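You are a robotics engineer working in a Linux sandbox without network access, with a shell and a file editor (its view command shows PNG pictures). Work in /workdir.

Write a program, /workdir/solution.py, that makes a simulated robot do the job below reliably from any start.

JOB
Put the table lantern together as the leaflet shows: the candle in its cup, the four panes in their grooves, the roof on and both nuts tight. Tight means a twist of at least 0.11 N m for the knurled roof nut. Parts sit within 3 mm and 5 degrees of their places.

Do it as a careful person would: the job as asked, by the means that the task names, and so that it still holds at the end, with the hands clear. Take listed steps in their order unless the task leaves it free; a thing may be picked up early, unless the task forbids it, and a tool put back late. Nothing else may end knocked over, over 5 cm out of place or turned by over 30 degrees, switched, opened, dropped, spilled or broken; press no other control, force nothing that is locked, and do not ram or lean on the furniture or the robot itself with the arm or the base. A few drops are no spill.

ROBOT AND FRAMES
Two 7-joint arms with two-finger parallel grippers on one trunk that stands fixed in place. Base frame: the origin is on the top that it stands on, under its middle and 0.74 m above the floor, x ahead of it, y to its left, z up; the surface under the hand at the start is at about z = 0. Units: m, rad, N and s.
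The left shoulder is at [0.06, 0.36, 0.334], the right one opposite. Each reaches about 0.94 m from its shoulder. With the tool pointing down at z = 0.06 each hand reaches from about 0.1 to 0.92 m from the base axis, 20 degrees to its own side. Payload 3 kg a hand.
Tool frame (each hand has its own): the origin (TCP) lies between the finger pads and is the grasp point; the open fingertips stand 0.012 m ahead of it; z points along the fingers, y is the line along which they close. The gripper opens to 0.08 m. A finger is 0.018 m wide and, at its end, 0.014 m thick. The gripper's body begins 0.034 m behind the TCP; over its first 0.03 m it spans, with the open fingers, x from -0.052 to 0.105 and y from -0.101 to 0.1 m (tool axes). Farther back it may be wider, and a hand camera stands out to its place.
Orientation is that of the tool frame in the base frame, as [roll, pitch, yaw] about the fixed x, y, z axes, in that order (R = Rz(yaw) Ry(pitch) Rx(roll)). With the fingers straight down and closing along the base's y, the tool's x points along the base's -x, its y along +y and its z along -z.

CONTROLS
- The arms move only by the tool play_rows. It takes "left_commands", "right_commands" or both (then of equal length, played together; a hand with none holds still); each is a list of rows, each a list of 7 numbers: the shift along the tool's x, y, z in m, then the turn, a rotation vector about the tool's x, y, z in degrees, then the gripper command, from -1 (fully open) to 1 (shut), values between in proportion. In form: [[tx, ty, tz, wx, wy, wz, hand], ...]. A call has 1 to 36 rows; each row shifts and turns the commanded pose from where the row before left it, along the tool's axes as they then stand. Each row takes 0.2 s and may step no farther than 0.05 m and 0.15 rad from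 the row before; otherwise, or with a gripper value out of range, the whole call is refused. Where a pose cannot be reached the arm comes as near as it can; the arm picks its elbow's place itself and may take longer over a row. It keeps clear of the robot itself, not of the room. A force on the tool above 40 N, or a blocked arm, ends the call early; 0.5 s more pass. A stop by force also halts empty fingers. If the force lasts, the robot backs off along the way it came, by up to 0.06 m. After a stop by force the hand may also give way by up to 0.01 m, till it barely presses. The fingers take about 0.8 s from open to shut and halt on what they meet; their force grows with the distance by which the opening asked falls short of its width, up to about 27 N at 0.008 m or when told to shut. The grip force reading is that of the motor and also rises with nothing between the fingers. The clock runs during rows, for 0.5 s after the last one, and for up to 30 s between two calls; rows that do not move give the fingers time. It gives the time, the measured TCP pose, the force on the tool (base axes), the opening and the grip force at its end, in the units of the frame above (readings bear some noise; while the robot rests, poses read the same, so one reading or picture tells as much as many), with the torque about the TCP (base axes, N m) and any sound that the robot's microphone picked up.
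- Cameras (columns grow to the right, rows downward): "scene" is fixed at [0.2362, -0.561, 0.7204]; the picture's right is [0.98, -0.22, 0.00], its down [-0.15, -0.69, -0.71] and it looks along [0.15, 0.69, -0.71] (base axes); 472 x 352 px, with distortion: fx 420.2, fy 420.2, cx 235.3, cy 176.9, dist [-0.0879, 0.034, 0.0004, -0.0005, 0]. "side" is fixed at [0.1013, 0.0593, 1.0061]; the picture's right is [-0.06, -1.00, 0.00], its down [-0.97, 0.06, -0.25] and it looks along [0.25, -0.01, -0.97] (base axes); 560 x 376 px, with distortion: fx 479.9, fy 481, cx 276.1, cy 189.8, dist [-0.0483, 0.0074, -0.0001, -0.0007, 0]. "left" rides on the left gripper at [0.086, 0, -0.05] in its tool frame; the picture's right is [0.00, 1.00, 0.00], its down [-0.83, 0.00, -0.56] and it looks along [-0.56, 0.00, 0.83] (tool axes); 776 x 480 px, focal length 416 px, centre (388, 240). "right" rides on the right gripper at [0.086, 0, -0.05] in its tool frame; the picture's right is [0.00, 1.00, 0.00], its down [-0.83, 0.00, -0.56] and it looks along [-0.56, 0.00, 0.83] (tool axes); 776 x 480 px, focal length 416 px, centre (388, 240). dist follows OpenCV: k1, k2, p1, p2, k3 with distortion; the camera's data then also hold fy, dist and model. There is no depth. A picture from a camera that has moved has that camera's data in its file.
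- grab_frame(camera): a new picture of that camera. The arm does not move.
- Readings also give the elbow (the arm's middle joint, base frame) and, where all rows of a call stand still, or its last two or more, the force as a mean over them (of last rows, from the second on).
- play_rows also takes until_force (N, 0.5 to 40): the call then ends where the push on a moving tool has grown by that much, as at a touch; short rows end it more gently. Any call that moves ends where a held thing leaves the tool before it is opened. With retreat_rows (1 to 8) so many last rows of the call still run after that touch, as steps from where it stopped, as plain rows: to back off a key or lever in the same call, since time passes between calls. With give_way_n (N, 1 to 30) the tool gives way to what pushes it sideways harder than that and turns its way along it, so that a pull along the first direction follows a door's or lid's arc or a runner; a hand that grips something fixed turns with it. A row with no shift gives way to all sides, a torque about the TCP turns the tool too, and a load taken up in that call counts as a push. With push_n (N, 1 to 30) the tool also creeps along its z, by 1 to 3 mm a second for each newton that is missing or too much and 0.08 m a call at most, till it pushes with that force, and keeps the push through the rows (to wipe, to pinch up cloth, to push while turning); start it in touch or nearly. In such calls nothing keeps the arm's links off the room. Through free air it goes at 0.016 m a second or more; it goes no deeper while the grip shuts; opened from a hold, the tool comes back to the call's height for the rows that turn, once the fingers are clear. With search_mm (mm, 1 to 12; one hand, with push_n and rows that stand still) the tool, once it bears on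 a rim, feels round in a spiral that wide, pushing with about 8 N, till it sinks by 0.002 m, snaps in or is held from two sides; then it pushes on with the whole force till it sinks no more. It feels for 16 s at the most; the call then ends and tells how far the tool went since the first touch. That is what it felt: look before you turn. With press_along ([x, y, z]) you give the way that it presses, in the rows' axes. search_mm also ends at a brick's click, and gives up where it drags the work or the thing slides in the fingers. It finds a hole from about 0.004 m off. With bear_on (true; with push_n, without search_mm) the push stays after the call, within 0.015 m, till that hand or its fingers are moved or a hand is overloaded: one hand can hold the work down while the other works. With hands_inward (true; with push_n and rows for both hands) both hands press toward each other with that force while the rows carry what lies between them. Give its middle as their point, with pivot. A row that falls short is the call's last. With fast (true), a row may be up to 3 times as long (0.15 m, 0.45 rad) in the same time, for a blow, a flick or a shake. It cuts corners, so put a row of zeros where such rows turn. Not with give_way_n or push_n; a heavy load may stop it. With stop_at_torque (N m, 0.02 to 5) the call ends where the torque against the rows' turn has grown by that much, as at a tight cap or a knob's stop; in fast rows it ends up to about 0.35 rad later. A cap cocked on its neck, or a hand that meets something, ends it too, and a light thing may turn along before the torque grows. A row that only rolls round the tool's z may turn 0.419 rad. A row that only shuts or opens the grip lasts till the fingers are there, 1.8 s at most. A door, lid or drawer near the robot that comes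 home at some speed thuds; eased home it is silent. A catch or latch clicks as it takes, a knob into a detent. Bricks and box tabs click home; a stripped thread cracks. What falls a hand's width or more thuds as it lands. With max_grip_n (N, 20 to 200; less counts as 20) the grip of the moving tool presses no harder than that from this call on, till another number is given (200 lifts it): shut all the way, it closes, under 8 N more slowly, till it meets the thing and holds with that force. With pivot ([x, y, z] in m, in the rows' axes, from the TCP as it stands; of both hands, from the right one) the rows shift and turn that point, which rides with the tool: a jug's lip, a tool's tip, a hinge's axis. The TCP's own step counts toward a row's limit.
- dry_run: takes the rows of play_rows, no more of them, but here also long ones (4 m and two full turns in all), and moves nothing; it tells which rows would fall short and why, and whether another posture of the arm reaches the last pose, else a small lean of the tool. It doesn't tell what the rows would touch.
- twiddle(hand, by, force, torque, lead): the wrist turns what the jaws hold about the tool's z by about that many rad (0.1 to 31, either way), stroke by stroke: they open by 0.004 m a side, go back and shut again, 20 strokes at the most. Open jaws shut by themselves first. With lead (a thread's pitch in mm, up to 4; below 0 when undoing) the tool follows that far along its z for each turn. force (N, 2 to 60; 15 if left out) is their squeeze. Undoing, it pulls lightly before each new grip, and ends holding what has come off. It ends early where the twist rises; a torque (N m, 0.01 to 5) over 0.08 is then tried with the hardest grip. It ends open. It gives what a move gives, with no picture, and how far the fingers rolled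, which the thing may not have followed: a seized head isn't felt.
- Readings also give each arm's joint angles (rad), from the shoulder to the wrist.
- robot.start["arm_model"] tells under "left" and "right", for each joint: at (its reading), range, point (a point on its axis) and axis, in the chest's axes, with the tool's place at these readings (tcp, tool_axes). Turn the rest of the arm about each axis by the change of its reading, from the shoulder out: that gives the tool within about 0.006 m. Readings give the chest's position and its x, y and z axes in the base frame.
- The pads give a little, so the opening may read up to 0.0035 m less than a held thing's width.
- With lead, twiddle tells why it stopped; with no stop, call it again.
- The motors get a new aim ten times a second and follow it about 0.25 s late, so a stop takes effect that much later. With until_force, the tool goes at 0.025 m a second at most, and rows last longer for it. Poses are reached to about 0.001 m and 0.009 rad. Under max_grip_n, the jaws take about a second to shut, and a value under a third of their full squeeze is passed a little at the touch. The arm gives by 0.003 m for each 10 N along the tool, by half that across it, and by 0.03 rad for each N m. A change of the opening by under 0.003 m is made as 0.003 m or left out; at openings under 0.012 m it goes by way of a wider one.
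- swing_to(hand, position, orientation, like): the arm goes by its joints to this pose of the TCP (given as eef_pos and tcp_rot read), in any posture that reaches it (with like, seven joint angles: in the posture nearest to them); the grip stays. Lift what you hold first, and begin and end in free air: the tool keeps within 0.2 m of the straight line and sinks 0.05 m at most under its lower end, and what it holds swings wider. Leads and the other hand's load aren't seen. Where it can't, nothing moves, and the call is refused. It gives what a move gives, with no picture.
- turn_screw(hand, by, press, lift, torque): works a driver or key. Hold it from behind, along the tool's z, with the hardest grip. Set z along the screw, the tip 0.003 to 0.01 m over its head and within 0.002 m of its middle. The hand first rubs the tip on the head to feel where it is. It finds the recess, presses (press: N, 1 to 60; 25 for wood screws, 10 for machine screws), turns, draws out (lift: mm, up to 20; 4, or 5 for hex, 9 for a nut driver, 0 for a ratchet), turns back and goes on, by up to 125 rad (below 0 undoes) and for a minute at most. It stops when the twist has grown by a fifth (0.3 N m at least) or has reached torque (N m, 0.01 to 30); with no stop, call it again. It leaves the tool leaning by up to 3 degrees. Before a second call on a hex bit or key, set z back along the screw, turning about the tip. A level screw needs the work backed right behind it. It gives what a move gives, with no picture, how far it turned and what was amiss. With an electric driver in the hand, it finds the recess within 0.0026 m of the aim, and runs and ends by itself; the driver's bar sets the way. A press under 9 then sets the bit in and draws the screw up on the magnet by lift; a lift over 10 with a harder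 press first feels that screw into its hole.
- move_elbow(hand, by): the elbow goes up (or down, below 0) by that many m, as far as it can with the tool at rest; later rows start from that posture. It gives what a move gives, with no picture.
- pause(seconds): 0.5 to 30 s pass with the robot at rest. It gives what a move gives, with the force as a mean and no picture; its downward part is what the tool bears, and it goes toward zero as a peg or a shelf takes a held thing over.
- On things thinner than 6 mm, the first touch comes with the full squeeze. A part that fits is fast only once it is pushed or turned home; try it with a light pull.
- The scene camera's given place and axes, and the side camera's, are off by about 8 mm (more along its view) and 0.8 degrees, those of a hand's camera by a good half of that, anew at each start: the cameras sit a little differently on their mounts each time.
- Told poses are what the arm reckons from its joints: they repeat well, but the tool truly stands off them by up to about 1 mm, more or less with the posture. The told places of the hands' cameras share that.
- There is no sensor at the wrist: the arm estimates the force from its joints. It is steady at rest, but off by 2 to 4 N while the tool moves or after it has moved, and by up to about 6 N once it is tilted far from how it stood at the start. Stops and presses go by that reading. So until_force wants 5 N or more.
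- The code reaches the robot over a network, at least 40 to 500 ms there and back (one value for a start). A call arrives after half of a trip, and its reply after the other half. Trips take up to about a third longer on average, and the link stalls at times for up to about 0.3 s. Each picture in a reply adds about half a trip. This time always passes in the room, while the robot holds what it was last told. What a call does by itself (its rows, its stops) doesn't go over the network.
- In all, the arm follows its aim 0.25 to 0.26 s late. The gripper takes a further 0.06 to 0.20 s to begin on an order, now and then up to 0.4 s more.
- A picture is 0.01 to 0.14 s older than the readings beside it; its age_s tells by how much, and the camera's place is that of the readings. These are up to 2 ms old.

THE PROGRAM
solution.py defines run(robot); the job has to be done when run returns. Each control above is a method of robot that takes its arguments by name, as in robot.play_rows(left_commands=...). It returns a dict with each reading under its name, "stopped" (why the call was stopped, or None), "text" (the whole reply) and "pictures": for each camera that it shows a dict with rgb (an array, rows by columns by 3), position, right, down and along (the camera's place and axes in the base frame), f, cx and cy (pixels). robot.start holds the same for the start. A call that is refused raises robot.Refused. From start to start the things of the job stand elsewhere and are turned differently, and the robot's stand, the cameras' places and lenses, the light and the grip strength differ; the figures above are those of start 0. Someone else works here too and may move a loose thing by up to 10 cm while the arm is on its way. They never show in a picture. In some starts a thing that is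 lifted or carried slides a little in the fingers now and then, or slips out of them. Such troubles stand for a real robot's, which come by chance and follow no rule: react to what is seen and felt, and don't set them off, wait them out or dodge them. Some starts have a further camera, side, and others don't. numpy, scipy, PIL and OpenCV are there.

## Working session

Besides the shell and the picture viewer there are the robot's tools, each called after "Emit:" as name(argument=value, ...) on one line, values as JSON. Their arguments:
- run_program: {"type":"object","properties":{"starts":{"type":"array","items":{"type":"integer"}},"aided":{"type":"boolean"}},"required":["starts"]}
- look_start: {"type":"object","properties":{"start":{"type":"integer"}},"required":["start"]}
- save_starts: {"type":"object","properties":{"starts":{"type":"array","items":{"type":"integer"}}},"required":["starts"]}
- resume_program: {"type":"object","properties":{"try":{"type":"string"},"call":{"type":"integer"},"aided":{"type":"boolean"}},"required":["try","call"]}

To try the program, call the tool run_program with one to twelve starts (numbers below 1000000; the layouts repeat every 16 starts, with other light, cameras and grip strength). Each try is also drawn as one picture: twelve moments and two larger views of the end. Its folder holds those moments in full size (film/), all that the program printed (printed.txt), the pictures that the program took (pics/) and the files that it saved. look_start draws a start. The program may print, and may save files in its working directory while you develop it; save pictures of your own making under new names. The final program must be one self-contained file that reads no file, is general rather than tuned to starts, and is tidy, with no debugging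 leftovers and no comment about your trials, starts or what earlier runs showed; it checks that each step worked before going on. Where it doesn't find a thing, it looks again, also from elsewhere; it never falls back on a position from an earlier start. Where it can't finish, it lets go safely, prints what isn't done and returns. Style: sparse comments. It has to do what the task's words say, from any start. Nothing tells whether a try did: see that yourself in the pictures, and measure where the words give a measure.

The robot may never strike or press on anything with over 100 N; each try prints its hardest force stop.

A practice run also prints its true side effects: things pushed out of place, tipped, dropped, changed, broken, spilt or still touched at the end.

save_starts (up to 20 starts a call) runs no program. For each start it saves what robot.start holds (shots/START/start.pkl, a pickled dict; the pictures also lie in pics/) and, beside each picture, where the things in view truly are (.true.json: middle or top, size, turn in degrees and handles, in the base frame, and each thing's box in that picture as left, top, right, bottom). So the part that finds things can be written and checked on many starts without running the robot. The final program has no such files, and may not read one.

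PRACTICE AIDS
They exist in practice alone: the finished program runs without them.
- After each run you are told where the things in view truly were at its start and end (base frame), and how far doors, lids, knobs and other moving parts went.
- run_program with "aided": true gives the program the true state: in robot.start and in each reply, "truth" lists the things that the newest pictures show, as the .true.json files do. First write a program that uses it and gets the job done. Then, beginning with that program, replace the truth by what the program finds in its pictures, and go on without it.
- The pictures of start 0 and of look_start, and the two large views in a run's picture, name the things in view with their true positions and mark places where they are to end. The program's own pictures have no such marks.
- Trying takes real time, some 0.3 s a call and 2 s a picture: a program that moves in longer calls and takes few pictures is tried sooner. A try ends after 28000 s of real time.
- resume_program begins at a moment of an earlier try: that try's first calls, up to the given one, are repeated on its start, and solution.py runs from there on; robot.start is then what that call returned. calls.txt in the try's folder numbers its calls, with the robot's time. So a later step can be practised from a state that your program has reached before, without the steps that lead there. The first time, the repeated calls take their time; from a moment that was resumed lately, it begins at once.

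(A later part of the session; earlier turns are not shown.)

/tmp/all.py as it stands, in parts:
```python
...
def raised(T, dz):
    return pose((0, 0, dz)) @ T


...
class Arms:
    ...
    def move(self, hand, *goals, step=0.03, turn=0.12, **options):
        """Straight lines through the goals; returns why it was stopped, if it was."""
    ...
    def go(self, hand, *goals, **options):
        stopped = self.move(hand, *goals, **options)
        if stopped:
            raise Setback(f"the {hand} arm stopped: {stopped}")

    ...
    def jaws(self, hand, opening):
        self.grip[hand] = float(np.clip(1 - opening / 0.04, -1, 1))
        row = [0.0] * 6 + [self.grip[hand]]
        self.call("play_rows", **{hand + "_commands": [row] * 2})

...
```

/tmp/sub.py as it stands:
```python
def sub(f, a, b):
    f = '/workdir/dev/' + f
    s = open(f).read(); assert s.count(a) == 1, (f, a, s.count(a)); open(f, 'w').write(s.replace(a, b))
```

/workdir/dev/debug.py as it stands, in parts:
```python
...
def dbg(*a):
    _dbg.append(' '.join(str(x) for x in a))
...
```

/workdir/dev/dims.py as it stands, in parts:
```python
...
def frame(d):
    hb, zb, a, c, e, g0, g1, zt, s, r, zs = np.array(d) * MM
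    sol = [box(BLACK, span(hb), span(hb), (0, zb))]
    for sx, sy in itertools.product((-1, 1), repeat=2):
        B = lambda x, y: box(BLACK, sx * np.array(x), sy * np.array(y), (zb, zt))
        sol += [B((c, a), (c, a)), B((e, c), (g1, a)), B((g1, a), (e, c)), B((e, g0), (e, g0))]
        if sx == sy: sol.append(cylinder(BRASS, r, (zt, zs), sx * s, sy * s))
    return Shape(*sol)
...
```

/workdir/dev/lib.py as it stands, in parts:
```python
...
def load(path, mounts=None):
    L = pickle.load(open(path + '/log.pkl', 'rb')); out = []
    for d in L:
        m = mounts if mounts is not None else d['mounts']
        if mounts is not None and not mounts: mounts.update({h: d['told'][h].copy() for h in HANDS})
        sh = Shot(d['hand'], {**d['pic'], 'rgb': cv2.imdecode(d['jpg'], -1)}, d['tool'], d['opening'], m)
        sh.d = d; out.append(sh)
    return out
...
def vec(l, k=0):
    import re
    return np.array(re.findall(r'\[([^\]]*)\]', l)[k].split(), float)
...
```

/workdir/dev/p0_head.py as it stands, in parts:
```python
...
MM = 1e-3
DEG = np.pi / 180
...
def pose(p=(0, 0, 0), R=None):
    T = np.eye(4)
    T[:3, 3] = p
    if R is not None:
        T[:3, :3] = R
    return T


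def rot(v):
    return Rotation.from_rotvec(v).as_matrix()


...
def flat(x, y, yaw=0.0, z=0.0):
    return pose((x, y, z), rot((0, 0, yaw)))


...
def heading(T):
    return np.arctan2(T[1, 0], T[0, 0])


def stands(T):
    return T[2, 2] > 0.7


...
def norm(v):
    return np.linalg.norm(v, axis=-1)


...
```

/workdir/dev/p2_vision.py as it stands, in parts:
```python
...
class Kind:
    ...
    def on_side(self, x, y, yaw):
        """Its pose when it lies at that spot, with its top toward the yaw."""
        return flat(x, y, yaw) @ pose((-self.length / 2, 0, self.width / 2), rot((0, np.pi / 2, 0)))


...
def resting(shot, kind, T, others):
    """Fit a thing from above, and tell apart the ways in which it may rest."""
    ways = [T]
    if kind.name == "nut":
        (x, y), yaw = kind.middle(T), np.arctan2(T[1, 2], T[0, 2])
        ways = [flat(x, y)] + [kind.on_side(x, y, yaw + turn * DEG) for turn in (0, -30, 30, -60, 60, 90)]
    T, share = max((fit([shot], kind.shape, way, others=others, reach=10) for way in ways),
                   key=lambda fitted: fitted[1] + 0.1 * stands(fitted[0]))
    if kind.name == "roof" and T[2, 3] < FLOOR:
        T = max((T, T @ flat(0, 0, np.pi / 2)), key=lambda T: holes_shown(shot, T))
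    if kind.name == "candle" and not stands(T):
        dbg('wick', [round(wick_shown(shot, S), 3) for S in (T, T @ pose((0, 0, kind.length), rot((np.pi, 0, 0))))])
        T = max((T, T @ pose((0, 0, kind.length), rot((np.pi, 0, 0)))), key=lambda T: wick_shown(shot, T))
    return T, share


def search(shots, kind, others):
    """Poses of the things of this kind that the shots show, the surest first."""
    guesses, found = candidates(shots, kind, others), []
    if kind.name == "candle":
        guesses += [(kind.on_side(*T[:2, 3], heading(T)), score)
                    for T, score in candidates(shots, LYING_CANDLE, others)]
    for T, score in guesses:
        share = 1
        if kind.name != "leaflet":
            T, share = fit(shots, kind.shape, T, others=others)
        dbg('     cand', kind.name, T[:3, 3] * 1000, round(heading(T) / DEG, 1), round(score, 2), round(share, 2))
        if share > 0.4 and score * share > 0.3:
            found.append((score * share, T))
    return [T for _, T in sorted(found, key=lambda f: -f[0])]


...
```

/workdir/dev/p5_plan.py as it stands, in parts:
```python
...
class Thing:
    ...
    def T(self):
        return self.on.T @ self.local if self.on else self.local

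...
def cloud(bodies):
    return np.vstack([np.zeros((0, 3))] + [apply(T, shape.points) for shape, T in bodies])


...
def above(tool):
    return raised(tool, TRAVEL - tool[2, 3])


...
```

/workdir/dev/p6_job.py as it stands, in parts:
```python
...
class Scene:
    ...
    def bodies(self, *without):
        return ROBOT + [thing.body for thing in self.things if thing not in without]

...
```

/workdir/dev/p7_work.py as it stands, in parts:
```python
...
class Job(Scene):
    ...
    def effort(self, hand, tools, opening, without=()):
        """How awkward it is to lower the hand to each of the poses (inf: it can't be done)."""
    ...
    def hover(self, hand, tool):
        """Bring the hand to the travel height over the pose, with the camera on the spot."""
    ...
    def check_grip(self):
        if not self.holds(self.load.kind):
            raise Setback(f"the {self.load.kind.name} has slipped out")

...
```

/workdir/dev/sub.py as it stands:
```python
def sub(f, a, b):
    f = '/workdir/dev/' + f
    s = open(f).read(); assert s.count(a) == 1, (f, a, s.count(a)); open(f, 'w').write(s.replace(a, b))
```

```bash
cd /workdir && cat dev/p7_work.py dev/p8_run.py
```

```text
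# --------------------------------------------------------------------- job

STEPS = (("cup", 1), ("candle", 1), ("pane", 4), ("roof", 1), ("nut", 2))
# Shifts and turns that are tried in turn where a part catches.
NUDGES = [(r * MM * np.cos(a), r * MM * np.sin(a), turn * DEG)
          for r, turn, n in ((0, 0, 2), (1.3, 0, 6), (0, 0.8, 1), (0, -0.8, 1), (2.4, 0, 8))
          for a in np.arange(n) * 2 * np.pi / n]
REGRIP = 8
STROKE, PITCH, RUN_DOWN = np.pi / 4, 0.001, 25
TIGHT = 0.11


class Job(Scene):
    def __init__(self, robot):
        super().__init__(robot)
        self.shunned, self.tight, self.strokes = {hand: [] for hand in HANDS}, [], Counter()
        self.taken, self.seat, self.attempts = None, None, 0

    def effort(self, hand, tools, opening, without=()):
        """How awkward it is to lower the hand to each of the poses (inf: it can't be done)."""
        chain = self.arms.chain[hand]
        q, cost = chain.solve([*tools, *map(above, tools)])
        cost = cost.reshape(2, -1).sum(0) + 4 * np.abs([tool[2, 0] for tool in tools])
        places = np.unique([tool[:2, 3].round(2) for tool in tools], axis=0)
        bodies = [thing.body for thing in self.things if thing not in without]
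        bodies += [(EAVES, roof.T) for roof in self.seated("roof") if roof not in without]
        things, own = (P[norm(P[:, None, :2] - places).min(1) < 0.3] for P in (cloud(bodies), cloud(ROBOT)))
        wrists = chain.forward(q)[1][:, 5]
        for i in np.flatnonzero(np.isfinite(cost)):
            room, own_room = (clearance(tools[i], wrists[i], opening, P) for P in (things, own))
            cost[i] += 3 * (1 - min(room, own_room) / 0.04) ** 3 if room > 0.002 else np.inf
            cost[i] += 3 * (own_room < 0.003)
        for tool, weight, spread in self.shunned[hand]:
            apart = (tools - tool) * (0.7, 0.7, 0.7, 15) / spread
            cost += weight * np.exp(-(apart ** 2).sum((1, 2)))
        return cost

    @contextmanager
    def trying(self, hand, tool):
        """Where the block fails, poses like this one count as more awkward from then on."""
        try:
            yield
        except Setback:
            self.shunned[hand].append((tool, 2.5, 0.5))
            raise

    def free_seats(self, name):
        return [seat for seat in SEATS[name]
                if all(gap(seat[0], part.local)[0] > 0.02 for part in self.seated(name))]

    def seating(self, hand, kind, holds):
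        """Effort of seating a part: per way of holding it, per free seat, per way of facing."""
        seats = self.free_seats(kind.name)
        tools = [self.frame.T @ S @ inv(held) for held in holds for seat in seats for S in seat]
        return self.effort(hand, tools, kind.width + 0.008).reshape(len(holds), len(seats), -1)

    def plan(self, things):
        """The next thing, its seat, a hand and its best grasps, such that the others stay feasible."""
        kind, seats, best = things[0].kind, self.free_seats(things[0].kind.name), {}
        pane = kind.name == "pane"
        for hand, thing in itertools.product(HANDS, things):
            tools = grasps(thing)
            taking = self.effort(hand, tools, kind.opening, [*things, thing.on] if pane else [thing])
            taking += norm((tools - tools[0])[:, :3, 3] * (60, 60, 150)) + 0.8 * (hand != self.hand)
            holds, which = np.unique([grip_on(thing, tool).round(6) for tool in tools], axis=0, return_inverse=True)
            # What can't go straight to its seat can be set down and taken anew, except a pane.
            seating = np.minimum(self.seating(hand, kind, holds).min(2), np.inf if pane else REGRIP)
            for j, cost in enumerate(taking + seating[which.ravel()].T):
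                ranked = [tools[i] for i in np.argsort(cost)[:40] if np.isfinite(cost[i])]
                option = min(cost.min(), 99), thing, seats[j], hand, ranked
                best[thing, j] = min(best.get((thing, j), option), option, key=lambda o: o[0])
        pairings = [[best[pair] for pair in zip(things, order)]
                    for order in itertools.permutations(range(len(seats)))]
        option = min(min(pairings, key=lambda p: sum(o[0] for o in p)), key=lambda o: o[0])
        dbg('plan', kind.name, round(option[0], 2), option[3], *[x for g in option[4][:1] for x in (g[:3, 3] * 1000, round(facing(g) / DEG), round(-np.arcsin(g[2, 0]) / DEG))])
        return option[1:]

    def rise(self):
        tool = self.arms.aim[self.hand]
        if tool[2, 3] < TRAVEL - 0.01:
            self.arms.move(self.hand, above(tool), step=0.02)

    def hover(self, hand, tool):
        """Bring the hand to the travel height over the pose, with the camera on the spot."""
        upright = down(*tool[:2, 3], TRAVEL, facing(tool))
        backed = tool @ pose((0, 0, (TRAVEL - tool[2, 3]) / tool[2, 2]))
        poses = [tipped(upright, 12 * DEG), upright, backed, above(tool)]
        cost = self.arms.chain[hand].solve(poses)[1] + (0, 0.7, 1, 9)
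        with self.trying(hand, tool):
            self.rise()
            self.use(hand, tool)
            self.arms.swing(hand, poses[cost.argmin()])

    def holds(self, kind):
        return abs(self.arms.opening(self.hand) - kind.width + 0.0005) < 0.002

    def sight(self, hand, tool, base):
        """Look at a thing from over the tool pose, or from both sides where the roof would hide it."""
        views, shots = [tool], []
        aslant = self.load and self.load.kind.name == "roof"
        if aslant:
            views = [tool @ pose((0, y, 0)) for y in (-0.2, 0.2)]
            views = [view for view in views if view[0, 3] > 0.22
                     and np.isfinite(self.arms.chain[hand].solve(above(view))[1][0])]
        for view in views:
            self.hover(hand, view)
            if self.load:
                self.check_grip()
            shots.append(self.watch(base, aslant))
        return shots

    def reachable(self, tools, what):
        """The first of the poses to which the hand can be lowered."""
        for tool in tools:
            if self.arms.reaches(self.hand, above(tool), tool):
                return tool
            dbg('no reach', round(facing(tool) / DEG), round(-np.arcsin(tool[2, 0]) / DEG))
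            self.shunned[self.hand].append((tool, 10, 0.06))
        raise Setback(f"the {self.hand} arm doesn't reach the {what} this way")

    def pick(self, name):
        self.find(name)
        thing, self.seat, hand, ranked = self.plan(self.loose(name))
        if not ranked:
            raise Setback(f"no hand can get at the {name}")
        arms, kind, base, offsets = self.arms, thing.kind, thing.on or thing, inv(thing.T) @ ranked
        if name == "roof":
            cost = self.seating(hand, kind, [inv(offsets[0])])[0, 0]
            if cost.min() < REGRIP:
                self.sight(hand, self.frame.T @ self.seat[cost.argmin()] @ offsets[0], self.frame)
        self.sight(hand, ranked[0], base)
        arms.jaws(hand, kind.opening)
        grasp = self.reachable(thing.T @ offsets, name)
        with self.trying(hand, grasp):
            self.take_hold(thing, grasp)
        self.lift(thing)

    def take_hold(self, thing, grasp):
        arms, hand, base = self.arms, self.hand, thing.on or thing
        arms.go(hand, above(grasp), raised(grasp, 0.12))
        arms.go(hand, raised(grasp, 0.05), step=0.005, until_force=10)
        T, share = fit([arms.look(hand)], *base.body, others=self.hiding(base))
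        dbg('near', base.kind.name, (T[:3, 3] - base.T[:3, 3]) * 1000, round(share, 2))
        if share < 0.3:
            raise Setback(f"the {thing.kind.name} isn't under the hand")
        if base is thing:
            grasp, thing.local = T @ inv(thing.T) @ grasp, T
        arms.go(hand, raised(grasp, 0.04), grasp, step=0.005, until_force=10)
        arms.jaws(hand, 0)
        if not self.holds(thing.kind):
            raise Setback(f"the jaws missed the {thing.kind.name}")

    def lift(self, thing):
        """Raise the gripped thing, or put it back where it slides far at once."""
        arms, hand, kind = self.arms, self.hand, thing.kind
        grasp, held = arms.aim[hand], grip_on(thing, arms.tool(hand))
        if kind.name == "pane":
            shot = arms.look(hand)
            held = inv(shot.tool) @ pane_in_hand(shot, shot.tool @ held, (0.003, 0, 0, 0, 0, 0))
        dbg('held', held[:3, 3] * 1000)
        self.things.remove(thing)
        self.load, self.taken, self.attempts = Thing(kind, held), thing, 0
        arms.go(hand, raised(grasp, 0.03), step=0.01)
        self.regard(arms.look(hand))
        slide = gap(held, self.load.local)[0]
        if slide > 0.006 and self.lower(raised(grasp, slide)):
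            self.let_go(thing.local, thing.on)
            raise Setback(f"the {kind.name} has slid in the fingers")
        arms.go(hand, above(grasp))

    def check_grip(self):
        if not self.holds(self.load.kind):
            raise Setback(f"the {self.load.kind.name} has slipped out")

    def regard(self, shot):
        """Check that the load is still held, and follow a slide in the fingers."""
        self.check_grip()
        kind, T = self.load.kind, shot.tool @ self.load.local
        if kind.name == "pane":
            seen = pane_in_hand(shot, T, (0, 0, 0.01, 0, 0, 0), reach=130)
            seen = pane_in_hand(shot, seen, (0.0007, 0, 0.004, 0, 0.06, 0), (0, PANE_HEIGHT))
        elif kind.name == "roof":
            seen = roof_in_hand(shot, T, self.bodies())
        else:
            seen = slid_down(shot, kind.shape, T)
        dbg('regard', kind.name, (inv(T) @ seen)[:3, 3] * 1000, rotvec(inv(T) @ seen) / DEG)
        if np.greater(gap(T, seen), (0.0015, 2.5 * DEG)).any(): dbg('SLID')
        self.load.local = inv(shot.tool) @ seen

    def lower(self, goal, entry=0.015):
        """Lower the load till it bears; tells whether it got to the goal."""
        arms, hand = self.arms, self.hand
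        arms.go(hand, raised(goal, entry + 0.017))
        stages = [(entry - 0.005, 0.0015), (0.007, 0.004)] if entry > 0.025 else []
        for height, step in stages + [(-0.004, 0.0015)]:
            if arms.move(hand, raised(goal, height), step=step, until_force=8):
                break
        self.check_grip()
        dbg('short by', (arms.tool(hand)[:3, 3] - goal[:3, 3]) * 1000)
        return arms.tool(hand)[2, 3] - goal[2, 3] < np.clip(entry / 3, 0.0023, 0.005)

    def release(self, kind):
        arms, hand = self.arms, self.hand
        arms.jaws(hand, kind.width + 0.012)
        arms.go(hand, raised(arms.aim[hand], 0.03), step=0.01)
        arms.go(hand, above(arms.aim[hand]))

    def let_go(self, local, on=None):
        thing = Thing(self.load.kind, local, on)
        self.things.append(thing)
        self.load = None
        self.release(thing.kind)
        return thing

    def sharpen(self, shot, seat):
        """Refine the frame's pose from nearby; for a nut, by its stud alone."""
        frame, nut = self.frame, self.load.kind.name == "nut"
        mark = flat(*seat[:2, 3]) if nut else np.eye(4)
        T, share = fit([shot], STUD_END if nut else FRAME, frame.T @ mark, (0.002, 0.002, 0, 0, 0, 0.01 * (not nut)),
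                       self.hiding(frame, *self.seated("roof")), reach=12 if nut else 8)
        dbg('near frame', (T @ inv(mark) - frame.T)[:3, 3] * 1000, round(share, 2))
        if share > 0.5:
            frame.local = T @ inv(mark)

    def insert(self, base, seat, entry):
        """Put the load into a seat of the frame or the rack, feeling round where it catches."""
        arms, hand, load = self.arms, self.hand, self.load

        def goal():
            return base.T @ seat @ flat(*nudge) @ inv(load.local)

        for nudge in NUDGES:
            if not any(nudge):
                for shot in self.sight(hand, goal(), base):
                    self.regard(shot)
                self.reachable([goal()], f"{load.kind.name}'s seat")
                arms.go(hand, above(goal()), raised(goal(), entry + 0.018))
            shot = arms.look(hand)
            if base is self.frame:
                self.sharpen(shot, seat)
            self.regard(shot)
            if self.lower(goal(), entry):
                return self.let_go(seat, base)
            arms.look(hand)  # dbg
            arms.go(hand, raised(goal(), entry + 0.018), step=0.02)
        self.shunned[hand].append((goal(), 4, 0.5))
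        raise Setback(f"the {load.kind.name} doesn't go into its seat")

    def set_down(self):
        """Put the load back in its slot, or else on a free spot of the table."""
        arms, hand, held, kind = self.arms, self.hand, self.load.local, self.load.kind
        if self.taken.on in self.named("rack"):
            seats = [self.taken.local @ flat(0, 0, a) for a in QUARTERS[::2]]
            cost = arms.chain[hand].solve([self.taken.on.T @ S @ inv(held) for S in seats])[1]
            return self.insert(self.taken.on, seats[cost.argmin()], 0.02)
        points = cloud(self.bodies())[:, :2]
        spots = np.array(list(itertools.product(np.arange(0.16, 0.48, 0.02), np.arange(-0.3, 0.31, 0.02))))
        room = np.array([norm(points - spot).min() for spot in spots]) - kind.shape.half[0, 0]
        score = np.minimum(room, 0.08) - 0.1 * norm(spots - (0.3, 0))
        places = np.array([flat(*spots[i], a) for i in np.argsort(-score)[:30] for a in QUARTERS])
        # A nut that was taken lying is let go at a tilt, which keeps the camera off the table.
        tilt = 20 * DEG * (kind.name == "nut" and not stands(self.taken.T))
        goals = places @ pose((0, 0, tilt * kind.width / 2), rot((0, tilt, 0))) @ inv(held)
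        cost = self.effort(hand, goals, kind.opening) + np.linspace(0, 1, len(goals))
        if np.isinf(cost.min()):
            raise Setback(f"there is no room to set the {kind.name} down")
        place, goal = places[cost.argmin()], goals[cost.argmin()]
        dbg('set down', place[:3, 3] * 1000)
        self.hover(hand, goal)
        self.reachable([goal], "free spot")
        arms.go(hand, above(goal))
        if not self.lower(goal):
            self.shunned[hand].append((goal, 10, 0.5))
            raise Setback(f"the {kind.name} couldn't be set down")
        self.let_go(place)

    def place(self):
        kind = self.load.kind
        seats = self.free_seats(kind.name)
        cost = self.seating(self.hand, kind, [self.load.local])[0]
        j, k = np.unravel_index((cost + [[2 * (seat is not self.seat)] for seat in seats]).argmin(), cost.shape)
        dbg('seat', kind.name, seats[j][k][:3, 3] * 1000, round(heading(seats[j][k]) / DEG), round(cost[j, k], 2))
        self.attempts += 1
        awkward = cost[j, k] > (14 if kind.name == "pane" else REGRIP) or not stands(self.taken.T)
        if awkward or self.attempts % 3 == 0:
            self.set_down()
        else:
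            self.verify(self.insert(self.frame, seats[j][k], ENTRY[kind.name]))

    def verify(self, part):
        shot = self.arms.look(self.hand)
        T, share = fit([shot], *part.body, (0.003, 0.003, 0, 0, 0, 0.03), self.hiding(part))
        dbg('verify', part.kind.name, (inv(part.T) @ T)[:3, 3] * 1000, round(share, 2), len(outline(shot, *part.body, self.hiding(part), 5)['uv']))
        if share < 0.25:
            self.lose(part)

    def lose(self, part):
        self.things.remove(part)
        raise Setback(f"the {part.kind.name} isn't in its seat")

    def turn(self, axis, start, end, speed):
        """Grip the nut at one angle, turn to the other and let go.

        Returns the twist it withstood and its width at both angles. The axis is drawn to where
        the closed jaws feel the nut.
        """
        arms, hand = self.arms, self.hand

        def feel():
            if not self.holds(KINDS["nut"]):
                raise Setback("the jaws have lost the nut on its stud")
            tool = arms.tool(hand)
            axis[:2, 3] += 0.6 * tool[:2, 1] * (tool[:3, 1] @ (tool - axis)[:3, 3])
            return arms.opening(hand)

        if gap(arms.aim[hand], axis @ flat(0, 0, start))[1] > DEG:
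            arms.go(hand, axis @ flat(0, 0, start), turn=0.4)
        arms.jaws(hand, 0)
        first = feel()
        arms.go(hand, axis @ flat(0, 0, end), turn=speed)
        last, loaded = feel(), arms.twist(hand)
        arms.jaws(hand, 0.028)
        dbg('turned', round(loaded - arms.twist(hand), 2), axis[:2, 3] * 1000)
        return loaded - arms.twist(hand), first, last

    def withstands(self, axis):
        """Whether the nut takes the twist asked for, while its knurls force the slipping jaws apart."""
        felt = np.array([self.turn(axis, a * DEG, (a + 9) * DEG, 0.06) for a in range(-27, 27, 9)])
        widths = felt[:, 1:].ravel()
        dbg('twists', felt[:, 0], widths * 1000)
        return felt[:, 0].max() > TIGHT and (widths - np.minimum.accumulate(widths)).max() > 0.00025

    def tighten(self, nut):
        arms = self.arms
        x, y = nut.local[:2, 3]
        local = down(x, y, POST_TOP + ROOF_PLATE + 0.0168, np.arctan2(-y, -x))
        tools = [self.frame.T @ local @ flat(0, 0, a) for a in np.linspace(-STROKE, STROKE, 5)]
        hand = min(HANDS, key=lambda hand: arms.chain[hand].solve(tools)[1].max() + (hand != self.hand))
        self.sight(hand, tools[2], self.frame)
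        arms.jaws(hand, 0.03)
        axis = self.frame.T @ local
        arms.go(hand, above(axis), raised(axis, 0.025))
        sunk = min(self.strokes[nut] / 4 * PITCH, NUT_RISE)
        T, share = fit([arms.look(hand)], NUT, raised(nut.T, -sunk), (0.003, 0.003, 0, 0, 0, 0), self.hiding(nut), 12)
        dbg('near nut', (T - nut.T)[:3, 3] * 1000, round(share, 2))
        if share < 0.15:
            self.lose(nut)
        if share > 0.4:
            axis[:2, 3] = T[:2, 3]
        arms.go(hand, axis, step=0.004, until_force=10)
        for _ in range(RUN_DOWN + 10):
            self.turn(axis, -STROKE, STROKE, 0.3)
            self.strokes[nut] += 1
            if self.strokes[nut] >= RUN_DOWN and self.withstands(axis):
                self.turn(axis, -STROKE, STROKE, 0.3)
                self.tight.append(nut)
                break
        arms.go(hand, axis, turn=0.4)
        arms.look(hand)  # dbg
        self.release(nut.kind)
        if nut not in self.tight:
            raise Setback("the nut doesn't get tight")

    def retreat(self):
        """Back off to the travel height; what has left the fingers is expected below them."""
        arms, hand, load = self.arms, self.hand, self.load
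        tool = arms.aim[hand] = arms.tool(hand)
        arms.look(hand)  # dbg
        if load and not self.holds(load.kind):
            self.load = None
            T = tool @ load.local
            self.things.append(self.taken if norm((T - self.taken.T)[:2, 3]) < 0.03 else
                               Thing(load.kind, flat(*T[:2, 3], heading(T))))
        elif not load and arms.grip[hand] == 1:
            arms.jaws(hand, arms.opening(hand) + 0.014)
        self.rise()

    def step(self, name):
        if name == "nut" and len(self.tight) < len(self.seated("nut")):
            self.tighten(self.seated("nut")[-1])
        elif self.load:
            self.place()
        else:
            self.pick(name)

    def done(self, name):
        return len(self.tight if name == "nut" else self.seated(name))

    def assemble(self):
        self.survey()
        for name, count in STEPS:
            setbacks = 0
            while self.done(name) < count:
                try:
                    self.step(name)
                except Setback as setback:
                    print(setback)
                    dbg('SETBACK', setback)
                    setbacks += 1
                    self.retreat()
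                    if setbacks > 14:
                        raise

    def withdraw(self):
        """Put down what is still held and take the hands clear."""
        for _ in range(4):
            try:
                if self.load:
                    self.set_down()
                for hand in HANDS:
                    self.park(hand)
                return
            except Setback as setback:
                print(setback)
                self.retreat()



def run(robot):
    job = Job(robot)
    try:
        job.assemble()
    except Setback as setback:
        print(f"Giving up: {setback}.")
        dbg('GAVE UP', setback)
    finally:
        job.withdraw()
    missing = [f"{name} ({count - job.done(name)} of {count})" for name, count in STEPS if job.done(name) < count]
    print(f"Not done: {', '.join(missing)}." if missing else "The lantern is assembled.")
```

```bash
cd /workdir && cat dev/l33.py; echo ------; cat dev/lib.py; echo -----; cat dev/debug.py; echo -----; cat dev/t9.py; echo ----; cat dev/t10.py; echo ----; cat dev/t11.py; echo ---; cat dev/t12.py; echo ---; cat build.sh rbuild.sh final.py; ls runs runs/038
```

```text
# standing or lying: nuts at hover, candle in the overviews
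from lib import *
import lib
out=[]; lib.dbg=lambda *a: out.append(a)
import time
N=[]; 
for run in sorted(glob.glob('../runs/03[128]_*')):
    L=pickle.load(open(run+'/log.pkl','rb')); seen=set()
    for i,name,l in lines(run):
        if l.startswith('track nut') and float(l.split()[-1])>0.5 and i not in seen:
            seen.add(i); p=vec(l)*MM; t=min((t for t in L[i]['truth'] if t['name'].endswith('nut')),key=lambda t:norm(t['centre']-p))
            sh=shot_of(L[i]); B=true_bodies(L,i,('nut',p)); k=KINDS['nut']
            a=fit([sh],NUT,flat(*p[:2]),others=B,reach=10)[1]; b=max(fit([sh],NUT,k.on_side(*p[:2],y*DEG),others=B,reach=10)[1] for y in range(0,180,30))
            T,s=resting(sh,k,flat(*p[:2]),B)
            if t['tilt']>45 or not stands(T): print(run[-2:],i,t['tilt'],round(a,2),round(b,2),stands(T),(k.middle(T)-t['centre'][:2])*1000,np.arctan2(T[1,2],T[0,2])/DEG%180)
            else: N.append((a,b))
    mounts=L[-1]['mounts']; shots=[shot_of({**d,'mounts':mounts}) for d in L if d['tag'].endswith('survey/overview')]; out.clear()
    F=search(shots,KINDS['candle'],[b for b in true_bodies(L,12) if b[0] in (FRAME,RACK,ROOF,MAST,ARM_FEET)])
    ly=[round(o[4]*o[5],2) for o in out if o[2][2]>5]; st=[round(o[4]*o[5],2) for o in out if o[2][2]<5]
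    print(run[-2:],'%.2f/%.2f'%(max(st),max(ly or [0])),end='; ',flush=True)
N=np.array(N); print(len(N),N.min(0),N.max(0),(N[:,0]-N[:,1]).min())
------
import glob, os, pickle, sys
_d = os.path.dirname(os.path.abspath(__file__))
def dbg(*a): print(*a)
open('/tmp/all.py', 'w').write(''.join(open(_f).read() for _f in sorted(glob.glob(_d + '/p[0-9]*.py'))))
exec(compile(open('/tmp/all.py').read(), '/tmp/all.py', 'exec'))
np.set_printoptions(precision=2, suppress=True, linewidth=200)
TOLD = {'left': pose(np.array([84.7, -1.25, -50.35]) * MM, Rotation.from_euler('xyz', [-34.2, 0, 90], degrees=True).as_matrix()),
        'right': pose(np.array([86.15, 0.2, -50.75]) * MM, Rotation.from_euler('xyz', [-34.2, 0, 90], degrees=True).as_matrix())}
def campose(p):
    C = np.column_stack([p['right'], p['down'], p['along']]); U, _, V = np.linalg.svd(C)
    return pose(p['position'], U @ V)
def load_old(path, mounts):
    out = {}
    for d in pickle.load(open(path, 'rb')):
        if d['cam'] in HANDS:
            out[d['tag']] = Shot(d['cam'], d, campose(d) @ inv(TOLD[d['cam']]), d['state'][d['cam'] + '_opening'], mounts)
    return out
def picture(shot, gamma=0.7):
    return (np.clip(shot.rgb * shot.table / 255, 0, 1) ** gamma * 255).astype(np.uint8)[:, :, ::-1].copy()
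def overlay(shot, bodies, scale=2, reach=4, step=5, crop=None, gamma=0.7):
    im = cv2.resize(picture(shot, gamma), None, fx=scale, fy=scale, interpolation=cv2.INTER_CUBIC)
    alluv = []
    for i, (shape, T) in enumerate(bodies):
        pts = outline(shot, shape, T, bodies[:i] + bodies[i + 1:], step)
        off = find_edges(shot, pts, reach)
        alluv.append(pts['uv'])
        for uv, o in zip(pts['uv'], off):
            c = (0, 0, 255) if np.isnan(o) else (0, 255, 0) if abs(o) < 1 else (255, 255, 0)
            cv2.circle(im, tuple(np.round(((uv + 0.5) * scale - 0.5) * 16).astype(int)), 16, c, -1, cv2.LINE_AA, 4)
    if crop:
        uv = np.vstack(alluv); c = ((uv.min(0) + uv.max(0)) / 2 * scale) if len(uv) else np.array(im.shape[1::-1]) / 2
        im = cv2.getRectSubPix(im, crop, (float(round(c[0])), float(round(c[1]))))
    return im
def montage(ims, n, path='/workdir/my/a.png'):
    ims = list(ims)
    while len(ims) % n: ims.append(ims[0] * 0)
    cv2.imwrite(path, np.vstack([np.hstack(ims[i:i + n]) for i in range(0, len(ims), n)]))
def load(path, mounts=None):
    L = pickle.load(open(path + '/log.pkl', 'rb')); out = []
    for d in L:
        m = mounts if mounts is not None else d['mounts']
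        if mounts is not None and not mounts: mounts.update({h: d['told'][h].copy() for h in HANDS})
        sh = Shot(d['hand'], {**d['pic'], 'rgb': cv2.imdecode(d['jpg'], -1)}, d['tool'], d['opening'], m)
        sh.d = d; out.append(sh)
    return out
def truth(start):
    T = {}
    for f in glob.glob(f'/workdir/shots/{start % 16}/pics/*.true.json'):
        import json
        for th in json.load(open(f))['things']: T[(th['name'], tuple(th['centre']))] = th
    return list(T.values())
def plot(x, curves, marks=(), title='', size=(420, 220), lim=(-0.2, 1.6)):
    im = np.full((size[1], size[0], 3), 255, np.uint8)
    X = lambda v: (np.asarray(v) - x[0]) / (x[-1] - x[0]) * size[0]; Y = lambda v: (lim[1] - np.asarray(v)) / (lim[1] - lim[0]) * size[1]
    for y in np.arange(0, lim[1], 0.5): cv2.line(im, (0, int(Y(y))), (size[0], int(Y(y))), (220, 220, 220))
    for m in marks: cv2.line(im, (int(X(m)), 0), (int(X(m)), size[1]), (0, 200, 200))
    for c, col in zip(curves, ((0, 0, 255), (0, 160, 0), (255, 0, 0), (0, 0, 0), (200, 0, 200))):
        cv2.polylines(im, [np.column_stack([X(x), Y(c)]).astype(np.int32)], False, col)
    cv2.putText(im, title, (5, 15), 0, 0.5, (0, 0, 0)); im[:, -1] = im[-1] = 0
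    return im
def shot_of(d):
    return Shot(d['hand'], {**d['pic'], 'rgb': cv2.imdecode(d['jpg'], -1)}, d['tool'], d['opening'], d['mounts'])
def lines(run):
    import re
    cur = name = None
    for l in open(run + '/debug.txt'):
        m = re.match(r'   pic (\d+)', l)
        if m: cur = int(m.group(1))
        if l.startswith('plan'): name = l.split()[1]
        yield cur, name, l
def vec(l, k=0):
    import re
    return np.array(re.findall(r'\[([^\]]*)\]', l)[k].split(), float)
HALF = {'cup': 13, 'nut': 7, 'candle': 39, 'roof': 28.5, 'pane': 59.5, 'frame': 76, 'rack': 13, 'leaflet': 133}
def true_bodies(L, i, far_from=None):
    out = {}
    for d in L[:i + 1]:
        seen = {}
        for t in d['truth'] or []:
            n = t['name'].split()[-1]
            if n in HALF and (d is L[i] or n in ('frame', 'rack', 'leaflet')): seen.setdefault(n, []).append(t)
        out.update(seen)
    return ROBOT + [(KINDS[n].shape, flat(*t['centre'][:2], t['yaw'] * DEG, t['centre'][2] - HALF[n] * MM)) for n, ts in out.items() for t in ts
                    if far_from is None or n != far_from[0] or norm((t['centre'] - far_from[1])[:2]) > 0.03]
-----

# ---- DEV ONLY ----
import pickle
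np.set_printoptions(precision=2, suppress=True, linewidth=200)
LOG = []
_dbg = []
def dbg(*a):
    _dbg.append(' '.join(str(x) for x in a))
_look, _call, _init = Arms.look, Arms.call, Arms.__init__
class _Spy:
    def __init__(s, robot): s._r = robot; s.n = 0; s.pic = None
    def __getattr__(s, k):
        v = getattr(s._r, k)
        if k in ('start', 'Refused'): return v
        def f(**a):
            s.n += 1
            r = v(**a)
            if k == 'grab_frame': s.pic = r
            return r
        return f
def _i(self, robot):
    _init(self, _Spy(robot))
def _l(self, hand, *a, **k):
    sh = _look(self, hand, *a, **k); r = self.robot.pic; p = r['pictures'][hand]
    import inspect
    tag = '/'.join(f.function for f in inspect.stack()[1:4][::-1])
    LOG.append(dict(hand=hand, pic={k: v for k, v in p.items() if k != 'rgb'}, jpg=cv2.imencode('.jpg', np.asarray(p['rgb']), [cv2.IMWRITE_JPEG_QUALITY, 98, cv2.IMWRITE_JPEG_SAMPLING_FACTOR, cv2.IMWRITE_JPEG_SAMPLING_FACTOR_444])[1] if KEEP_RGB else None, tool=sh.tool.copy(), opening=sh.opening, truth=r.get('truth'), tag=tag, call=self.robot.n, time=self.now['time'], mounts={h: m.copy() for h, m in self.mounts.items()}, told=self.told))
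    sh.number = len(LOG) - 1
    dbg(f'   pic {sh.number} call {self.robot.n} {hand} {tag}')
    return sh
def _c(self, control, **a):
    st = _call(self, control, **a)
    h = a.get('hand') or ('left' if 'left_commands' in a else 'right')
    T = self.tool(h)
    opts = {k: v for k, v in a.items() if not k.endswith('commands') and k not in ('hand', 'position', 'orientation', 'like')}
    dbg(f'   [{self.robot.n} {self.now["time"]}] {control} {h} {opts or ""} p', T[:3, 3] * 1000, 'r', rotvec(T[:3, :3] @ DOWN) / DEG, 'F', np.array(self.now[h + '_contact_force']), 'M', self.now[h + '_torque'], 'open', self.opening(h), self.now[h + '_gripper_force'], 'q', self.joints(h), st or '')
    extra = [l for l in self.now['text'].split('\n') if not l.startswith(('time', 'left_', 'right_', 'chest', 'left joints', 'right joints'))]
    if extra: dbg('      >>', extra)
    return st
KEEP_RGB = True
Arms.__init__, Arms.look, Arms.call = _i, _l, _c
def save_log():
    pickle.dump(LOG, open('log.pkl', 'wb'))
    open('debug.txt', 'w').write('\n'.join(_dbg) + '\n')
import base64
def snap(J, name, **extra):
    A = J.arms
    st = dict(mounts=A.mounts, told=A.told, aim=A.aim, grip=A.grip, busy=J.busy, call=A.robot.n, chain={h: vars(A.chain[h]) for h in HANDS},
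              things=[(t.kind.name, t.T, J.seated.get(t)) for t in J.things], extra=extra)
    open(f'state_{name}.txt', 'w').write(base64.b64encode(pickle.dumps(st)).decode())
    dbg('SNAP', name, 'call', A.robot.n)
def restore(robot, text):
    st = pickle.loads(base64.b64decode(text))
    def init(self, robot):
        self.robot, self.now = _Spy(robot), robot.start
        self.robot.n = st['call']
        self.chain = {h: Chain.__new__(Chain) for h in HANDS}
        for h in HANDS: vars(self.chain[h]).update(st['chain'][h])
        self.mounts, self.told, self.aim, self.grip = st['mounts'], st['told'], st['aim'], st['grip']
    Arms.__init__ = init
    J = Job(robot); J.busy = st['busy']
    for n, T, S in st['things']:
        t = Thing(KINDS[n], T); J.things.append(t)
        if S is not None: J.seated[t] = S
        if n == 'frame': J.frame = t
    return J, st['extra']
-----
_run = run
def run(robot):
    try:
        _run(robot)
    finally:
        save_log()
----
def _skip(self, nut):
    self.tight.append(nut)
Job.tighten = _skip
----

# dev: put each kind back once
_place = Job.place
_seen = set()
def _p(self):
    n = self.load.kind.name
    if n not in _seen and n in ('pane', 'roof', 'nut'):
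        _seen.add(n); self.attempts = 2
    _place(self)
Job.place = _p
---
def run(robot):
    J = Job(robot); A = J.arms
    try:
        for hand in HANDS:
            A.go(hand, raised(A.aim[hand], 0.12)); J.park(hand)
        hand = 'left'; ch = A.chain[hand]
        A.jaws(hand, 0.024)
        P = flat(0.2038, -0.3162, 74.5 * DEG, SLOT_FLOOR)
        for bearing in (0, 30, 55, 74):
            J.park('left'); J.park('right', bearing * DEG)
            for turn in (180, 0):
                try:
                    A.swing(hand, above(P @ down(0.05, -0.08, 0, turn * DEG)))
                except Setback as e:
                    dbg('no', e); continue
                s = 1 if turn == 0 else -1
                for lean, rise in itertools.product((0, 12, 20), (0, 7)):
                    out = []
                    for off in (0, 10, 20, 30):
                        tool = tipped(P @ down(off * MM, 0, KINDS['pane'].height + rise * MM, turn * DEG), s * lean * DEG)
                        c = ch.solve([above(tool), tool])[1]
                        t = robot.dry_run(left_commands=A.rows(hand, [above(tool), tool], 0.25, 1.0))['text']
                        import re
                        out.append((off, c.round(1).tolist(), 'ok' if 'fall short' not in t else re.findall(r'row (\d+): ([^;]*); short by ([\d.]+)', t)))
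                    dbg(bearing, turn, lean, rise, out)
    finally:
        save_log()
---
#!/bin/bash
cd /workdir; cat dev/p[0-9]*.py "$@" > solution.py; python3 -m py_compile solution.py
#!/bin/bash
# rbuild.sh run state test
cd /workdir; echo "STATE = '$(cat runs/$1/state_$2.txt)'" > dev/state.py; ./build.sh dev/debug.py dev/state.py dev/$3.py; grep "SNAP $2" runs/$1/debug.txt
import glob,re,sys
src=''.join(open(f).read() for f in sorted(glob.glob('/workdir/dev/p[0-9]*.py')))
src=''.join(l for l in src.splitlines(True) if 'dbg' not in l)
src=re.sub(r'\n+(# -{10,} \w+)\n+',r'\n\n\n\1\n\n',src)
open(sys.argv[1] if sys.argv[1:] else '/workdir/solution.py','w').write(src)
compile(src,'s','exec')
runs:
030_start2
030_start23
030_start24
030_start27
030_start28
030_start29
031_start16
031_start17
031_start20
031_start21
031_start22
031_start25
031_start27
031_start29
031_start30
031_start31
032_start33
032_start35
032_start36
032_start37
032_start38
032_start39
032_start41
032_start42
032_start43
032_start45
032_start46
032_start47
037_start38
037_start42
037_start43
038_start48
038_start49
038_start50
038_start51
038_start52
038_start53
038_start54
038_start55
038_start56
038_start57
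038_start58
038_start59ls: cannot access 'runs/038': No such file or directory
```

```bash
cd /workdir/dev && python3 - <<'E'
from sub import sub
sub('p2_vision.py',"guesses += [(kind.on_side(*T[:2, 3], heading(T)), score)","guesses += [(kind.on_side(*T[:2, 3], heading(T)), 0.65 * score)")
sub('l33.py',"seen.add(i); p=vec(l)*MM; t=min((t for t in L[i]['truth'] if t['name'].endswith('nut')),key=lambda t:norm(t['centre']-p))",
"seen.add(i); p=vec(l)*MM; t=min((t for t in L[i]['truth'] or [] if t['name'].endswith('nut')),key=lambda t:norm(t['centre']-p),default=None)\n            if t is None: print('no truth',run,i); continue")
sub('l33.py',"'../runs/03[128]_*'","'../runs/038_start5[2-9]'")
E
time python3 l33.py
cat > t13.py <<'E'

# dev: let the candle and a nut fall over once
_place2 = Job.place
_fallen = set()
def _p2(self):
    n = self.load.kind.name
    if n in ('candle', 'nut') and n not in _fallen:
        _fallen.add(n)
        arms, hand, held, kind = self.arms, self.hand, self.load.local, self.load.kind
        rng = np.random.default_rng(int(abs(self.frame.T[0, 3]) * 1e7))
        points = cloud(self.bodies())[:, :2]
        spots = np.array(list(itertools.product(np.arange(0.2, 0.48, 0.02), np.arange(-0.3, 0.31, 0.02))))
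        room = np.array([norm(points - spot).min() for spot in spots])
        score = np.minimum(room, 0.11) - 0.1 * norm(spots - (0.3, 0))
        tilt = (50 if n == 'candle' else 62) * DEG
        places = np.array([flat(*spots[i], a) for i in np.argsort(-score)[:10] for a in np.arange(12) * 30 * DEG + rng.uniform(0, 0.5)])
        goals = places @ pose((0, 0, 0.02 if n == 'candle' else 0.022), rot((0, tilt, 0))) @ inv(held)
        cost = self.effort(hand, goals, kind.opening) + rng.uniform(0, 1, len(goals))
        goal = goals[cost.argmin()]
        dbg('TOPPLE', n, cost.min(), goal[:3, 3] * 1000, goal[:3, 2])
        if np.isfinite(cost.min()):
            self.hover(hand, goal)
            arms.go(hand, above(goal))
            arms.go(hand, raised(goal, 0.04))
            arms.move(hand, goal, step=0.004, until_force=10)
            arms.jaws(hand, 0.06)
            arms.go(hand, above(goal))
            arms.jaws(hand, 0)
            self.check_grip()
    _place2(self)
Job.place = _p2
E
cd .. && ./build.sh dev/debug.py dev/t9.py dev/t13.py
```

```text
no truth ../runs/038_start52 76
no truth ../runs/038_start52 78
52 82 90 0.67 0.82 False [-0.65 -0.66] 12.221511931747239
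52 84 90 0.7 0.86 False [-0.98 -1.2 ] 18.36168909632311
52 87 90 0.57 0.95 False [-0.65 -1.  ] 10.546491379845163
52 90 90 0.6 0.95 False [-0.07 -0.99] 16.590714604472357
52 93 90 0.71 0.96 False [-0.94 -1.09] 15.737540124259201
52 0.87/0.25; 53 0.56/0.28; 54 0.83/0.35; 55 0.71/0.36; 56 0.70/0.30; 57 0.92/0.20; 58 0.73/0.32; 59 0.82/0.17; 22 [0.85 0.5 ] [1.  0.8] 0.11304347826086947
real	0m30.064s
user	0m29.677s
sys	0m0.662s
```

```bash
cd /workdir/dev && python3 - <<'E'
from sub import sub
sub('p2_vision.py',"""                   key=lambda fitted: fitted[1] + 0.1 * stands(fitted[0]))""","""                   key=lambda fitted: fitted[1])""")
E
cd .. && ./build.sh dev/debug.py dev/t9.py dev/t13.py
```

```text
(no output)
```

Emit:
run_program(starts=[60,61,62,63], aided=true)

```text
start 60: the program ran to its end; ended at 1275 s after 794 calls; force stops 0; side effects: none; picture: runs/039_start60/film.png
truly, at the start (base frame, m): candle cup middle [0.429, -0.13, 0.013], turned 59.0 degrees; lantern candle middle [0.214, 0.087, 0.039], turned -134.0 degrees; amber pane middle [0.208, -0.271, 0.065], turned -89.0 degrees; amber pane middle [0.248, -0.27, 0.065], turned -89.0 degrees; amber pane middle [0.288, -0.269, 0.065], turned -89.0 degrees; amber pane middle [0.331, -0.268, 0.065], turned -89.0 degrees; lantern roof middle [0.353, 0.176, 0.029], turned 90.0 degrees; knurled roof nut middle [0.243, 0.255, 0.007], turned -53.0 degrees; knurled roof nut middle [0.057, 0.123, 0.007], turned 112.0 degrees; leaflet middle [0.617, 0.01, 0.133], turned -80.0 degrees; pane rack middle [0.269, -0.27, 0.013], turned -89.0 degrees
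truly, at the end (base frame, m): candle cup middle [0.279, -0.07, 0.031], turned 80.0 degrees; lantern candle middle [0.279, -0.07, 0.061], turned 157.0 degrees; amber pane middle [0.273, -0.018, 0.078], turned -175.0 degrees; amber pane middle [0.33, -0.065, 0.078], turned -85.0 degrees; amber pane middle [0.283, -0.122, 0.078], turned -175.0 degrees; amber pane middle [0.227, -0.075, 0.078], turned -85.0 degrees; lantern roof middle [0.278, -0.07, 0.167], turned 95.0 degrees; knurled roof nut middle [0.337, -0.118, 0.148], turned -21.0 degrees; knurled roof nut middle [0.22, -0.021, 0.148], turned 0.0 degrees
the right arm stopped: stopped in row 4 (right hand): the held thing left the tool; the commanded pose is now the measured one
the cup rests otherwise than expected
the candle has slipped out
the candle isn't where it was
the pane has slid in the fingers
the nut has slipped out
the nut rests otherwise than expected
the right arm stopped: stopped (right hand): the held thing left the tool; the commanded pose is now the measured one
the nut rests otherwise than expected
the left arm doesn't reach the nut this way
the right arm doesn't reach the nut this way
the nut rests otherwise than expected
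The lantern is assembled.

start 61: the program ran to its end; ended at 1136 s after 671 calls; force stops 0; side effects: none; picture: runs/039_start61/film.png
truly, at the start (base frame, m): candle cup middle [0.453, -0.126, 0.013], turned 147.0 degrees; lantern candle middle [0.216, 0.086, 0.039], turned -126.0 degrees; amber pane middle [0.164, -0.24, 0.065], turned -99.0 degrees; amber pane middle [0.204, -0.246, 0.065], turned -99.0 degrees; amber pane middle [0.244, -0.253, 0.065], turned -99.0 degrees; amber pane middle [0.287, -0.259, 0.065], turned -99.0 degrees; lantern roof middle [0.393, 0.204, 0.029], turned 111.0 degrees; knurled roof nut middle [0.247, 0.248, 0.007], turned 155.0 degrees; knurled roof nut middle [0.432, -0.03, 0.007], turned -164.0 degrees; leaflet middle [0.668, -0.119, 0.133], turned -81.0 degrees; lantern frame middle [0.332, -0.057, 0.076], turned -91.0 degrees; pane rack middle [0.226, -0.25, 0.013], turned -99.0 degrees; reserved sign middle [0.712, -0.565, 0.025], turned -91.0 degrees
truly, at the end (base frame, m): candle cup middle [0.332, -0.057, 0.031], turned 100.0 degrees; lantern candle middle [0.332, -0.058, 0.061], turned 17.0 degrees; amber pane middle [0.333, -0.005, 0.078], turned 179.0 degrees; amber pane middle [0.384, -0.058, 0.078], turned -91.0 degrees; amber pane middle [0.331, -0.109, 0.078], turned -1.0 degrees; amber pane middle [0.28, -0.056, 0.078], turned -91.0 degrees; lantern roof middle [0.331, -0.057, 0.167], turned -91.0 degrees; knurled roof nut middle [0.385, -0.112, 0.148], turned -138.0 degrees; knurled roof nut middle [0.279, -0.002, 0.148], turned -13.0 degrees
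the candle has slipped out
the candle isn't where it was
the roof rests otherwise than expected
the nut has slid in the fingers
the nut has slipped out
the nut rests otherwise than expected
the nut rests otherwise than expected
the nut rests otherwise than expected
The lantern is assembled.

start 62: the program ran to its end; ended at 1262 s after 648 calls; force stops 0; side effects: none; picture: runs/039_start62/film.png
truly, at the start (base frame, m): candle cup middle [0.468, -0.023, 0.013], turned 36.0 degrees; lantern candle middle [0.453, 0.101, 0.039], turned -173.0 degrees; amber pane middle [0.342, -0.242, 0.065], turned -81.0 degrees; amber pane middle [0.381, -0.236, 0.065], turned -81.0 degrees; amber pane middle [0.421, -0.23, 0.065], turned -81.0 degrees; amber pane middle [0.464, -0.224, 0.065], turned -81.0 degrees; lantern roof middle [0.339, 0.362, 0.029], turned 102.0 degrees; knurled roof nut middle [0.272, 0.131, 0.007], turned 9.0 degrees; knurled roof nut middle [0.262, 0.18, 0.007], turned -77.0 degrees; leaflet middle [0.656, 0.094, 0.133], turned -95.0 degrees; reserved sign middle [0.704, -0.509, 0.025], turned -90.0 degrees; pane rack middle [0.403, -0.233, 0.013], turned -81.0 degrees; ashtray middle [0.695, 0.491, 0.018], turned -90.0 degrees
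truly, at the end (base frame, m): candle cup middle [0.31, -0.013, 0.031], turned -103.0 degrees; lantern candle middle [0.31, -0.013, 0.061], turned 143.0 degrees; amber pane middle [0.309, 0.039, 0.078], turned -179.0 degrees; amber pane middle [0.31, -0.065, 0.078], turned -179.0 degrees; amber pane middle [0.362, -0.012, 0.078], turned -89.0 degrees; amber pane middle [0.258, -0.014, 0.078], turned -89.0 degrees; lantern roof middle [0.309, -0.013, 0.167], turned 91.0 degrees; knurled roof nut middle [0.255, 0.041, 0.148], turned 67.0 degrees; knurled roof nut middle [0.364, -0.066, 0.148], turned 154.0 degrees
the candle has slipped out
the candle isn't where it was
the roof rests otherwise than expected
the nut has slipped out
the nut rests otherwise than expected
the nut rests otherwise than expected
the nut rests otherwise than expected
the nut rests otherwise than expected
The lantern is assembled.

start 63: the program ran to its end; ended at 1182 s after 707 calls; force stops 0; side effects: none; picture: runs/039_start63/film.png
truly, at the start (base frame, m): candle cup middle [0.352, 0.427, 0.013], turned -123.0 degrees; lantern candle middle [0.33, 0.109, 0.039], turned -82.0 degrees; amber pane middle [0.291, -0.266, 0.065], turned -76.0 degrees; amber pane middle [0.329, -0.257, 0.065], turned -76.0 degrees; amber pane middle [0.368, -0.247, 0.065], turned -76.0 degrees; amber pane middle [0.41, -0.236, 0.065], turned -76.0 degrees; lantern roof middle [0.115, 0.159, 0.029], turned 39.0 degrees; knurled roof nut middle [0.253, 0.331, 0.007], turned 150.0 degrees; knurled roof nut middle [0.33, 0.225, 0.007], turned 29.0 degrees; leaflet middle [0.618, -0.054, 0.133], turned -96.0 degrees; ashtray middle [0.64, 0.517, 0.018], turned -83.0 degrees
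truly, at the end (base frame, m): candle cup middle [0.31, -0.025, 0.031], turned -92.0 degrees; lantern candle middle [0.311, -0.025, 0.061], turned -69.0 degrees; amber pane middle [0.303, 0.027, 0.078], turned -174.0 degrees; amber pane middle [0.362, -0.019, 0.078], turned -84.0 degrees; amber pane middle [0.316, -0.077, 0.078], turned 6.0 degrees; amber pane middle [0.258, -0.031, 0.078], turned -84.0 degrees; lantern roof middle [0.309, -0.026, 0.167], turned 96.0 degrees; knurled roof nut middle [0.25, 0.023, 0.148], turned 107.0 degrees; knurled roof nut middle [0.369, -0.072, 0.148], turned 48.0 degrees
the candle has slipped out
the candle isn't where it was
the candle isn't where it was
the candle isn't where it was
the candle isn't where it was
the candle isn't where it was
the candle isn't where it was
the candle isn't where it was
the nut has slipped out
the nut isn't under the hand
the nut rests otherwise than expected
the nut rests otherwise than expected
the nut rests otherwise than expected
The lantern is assembled.
```

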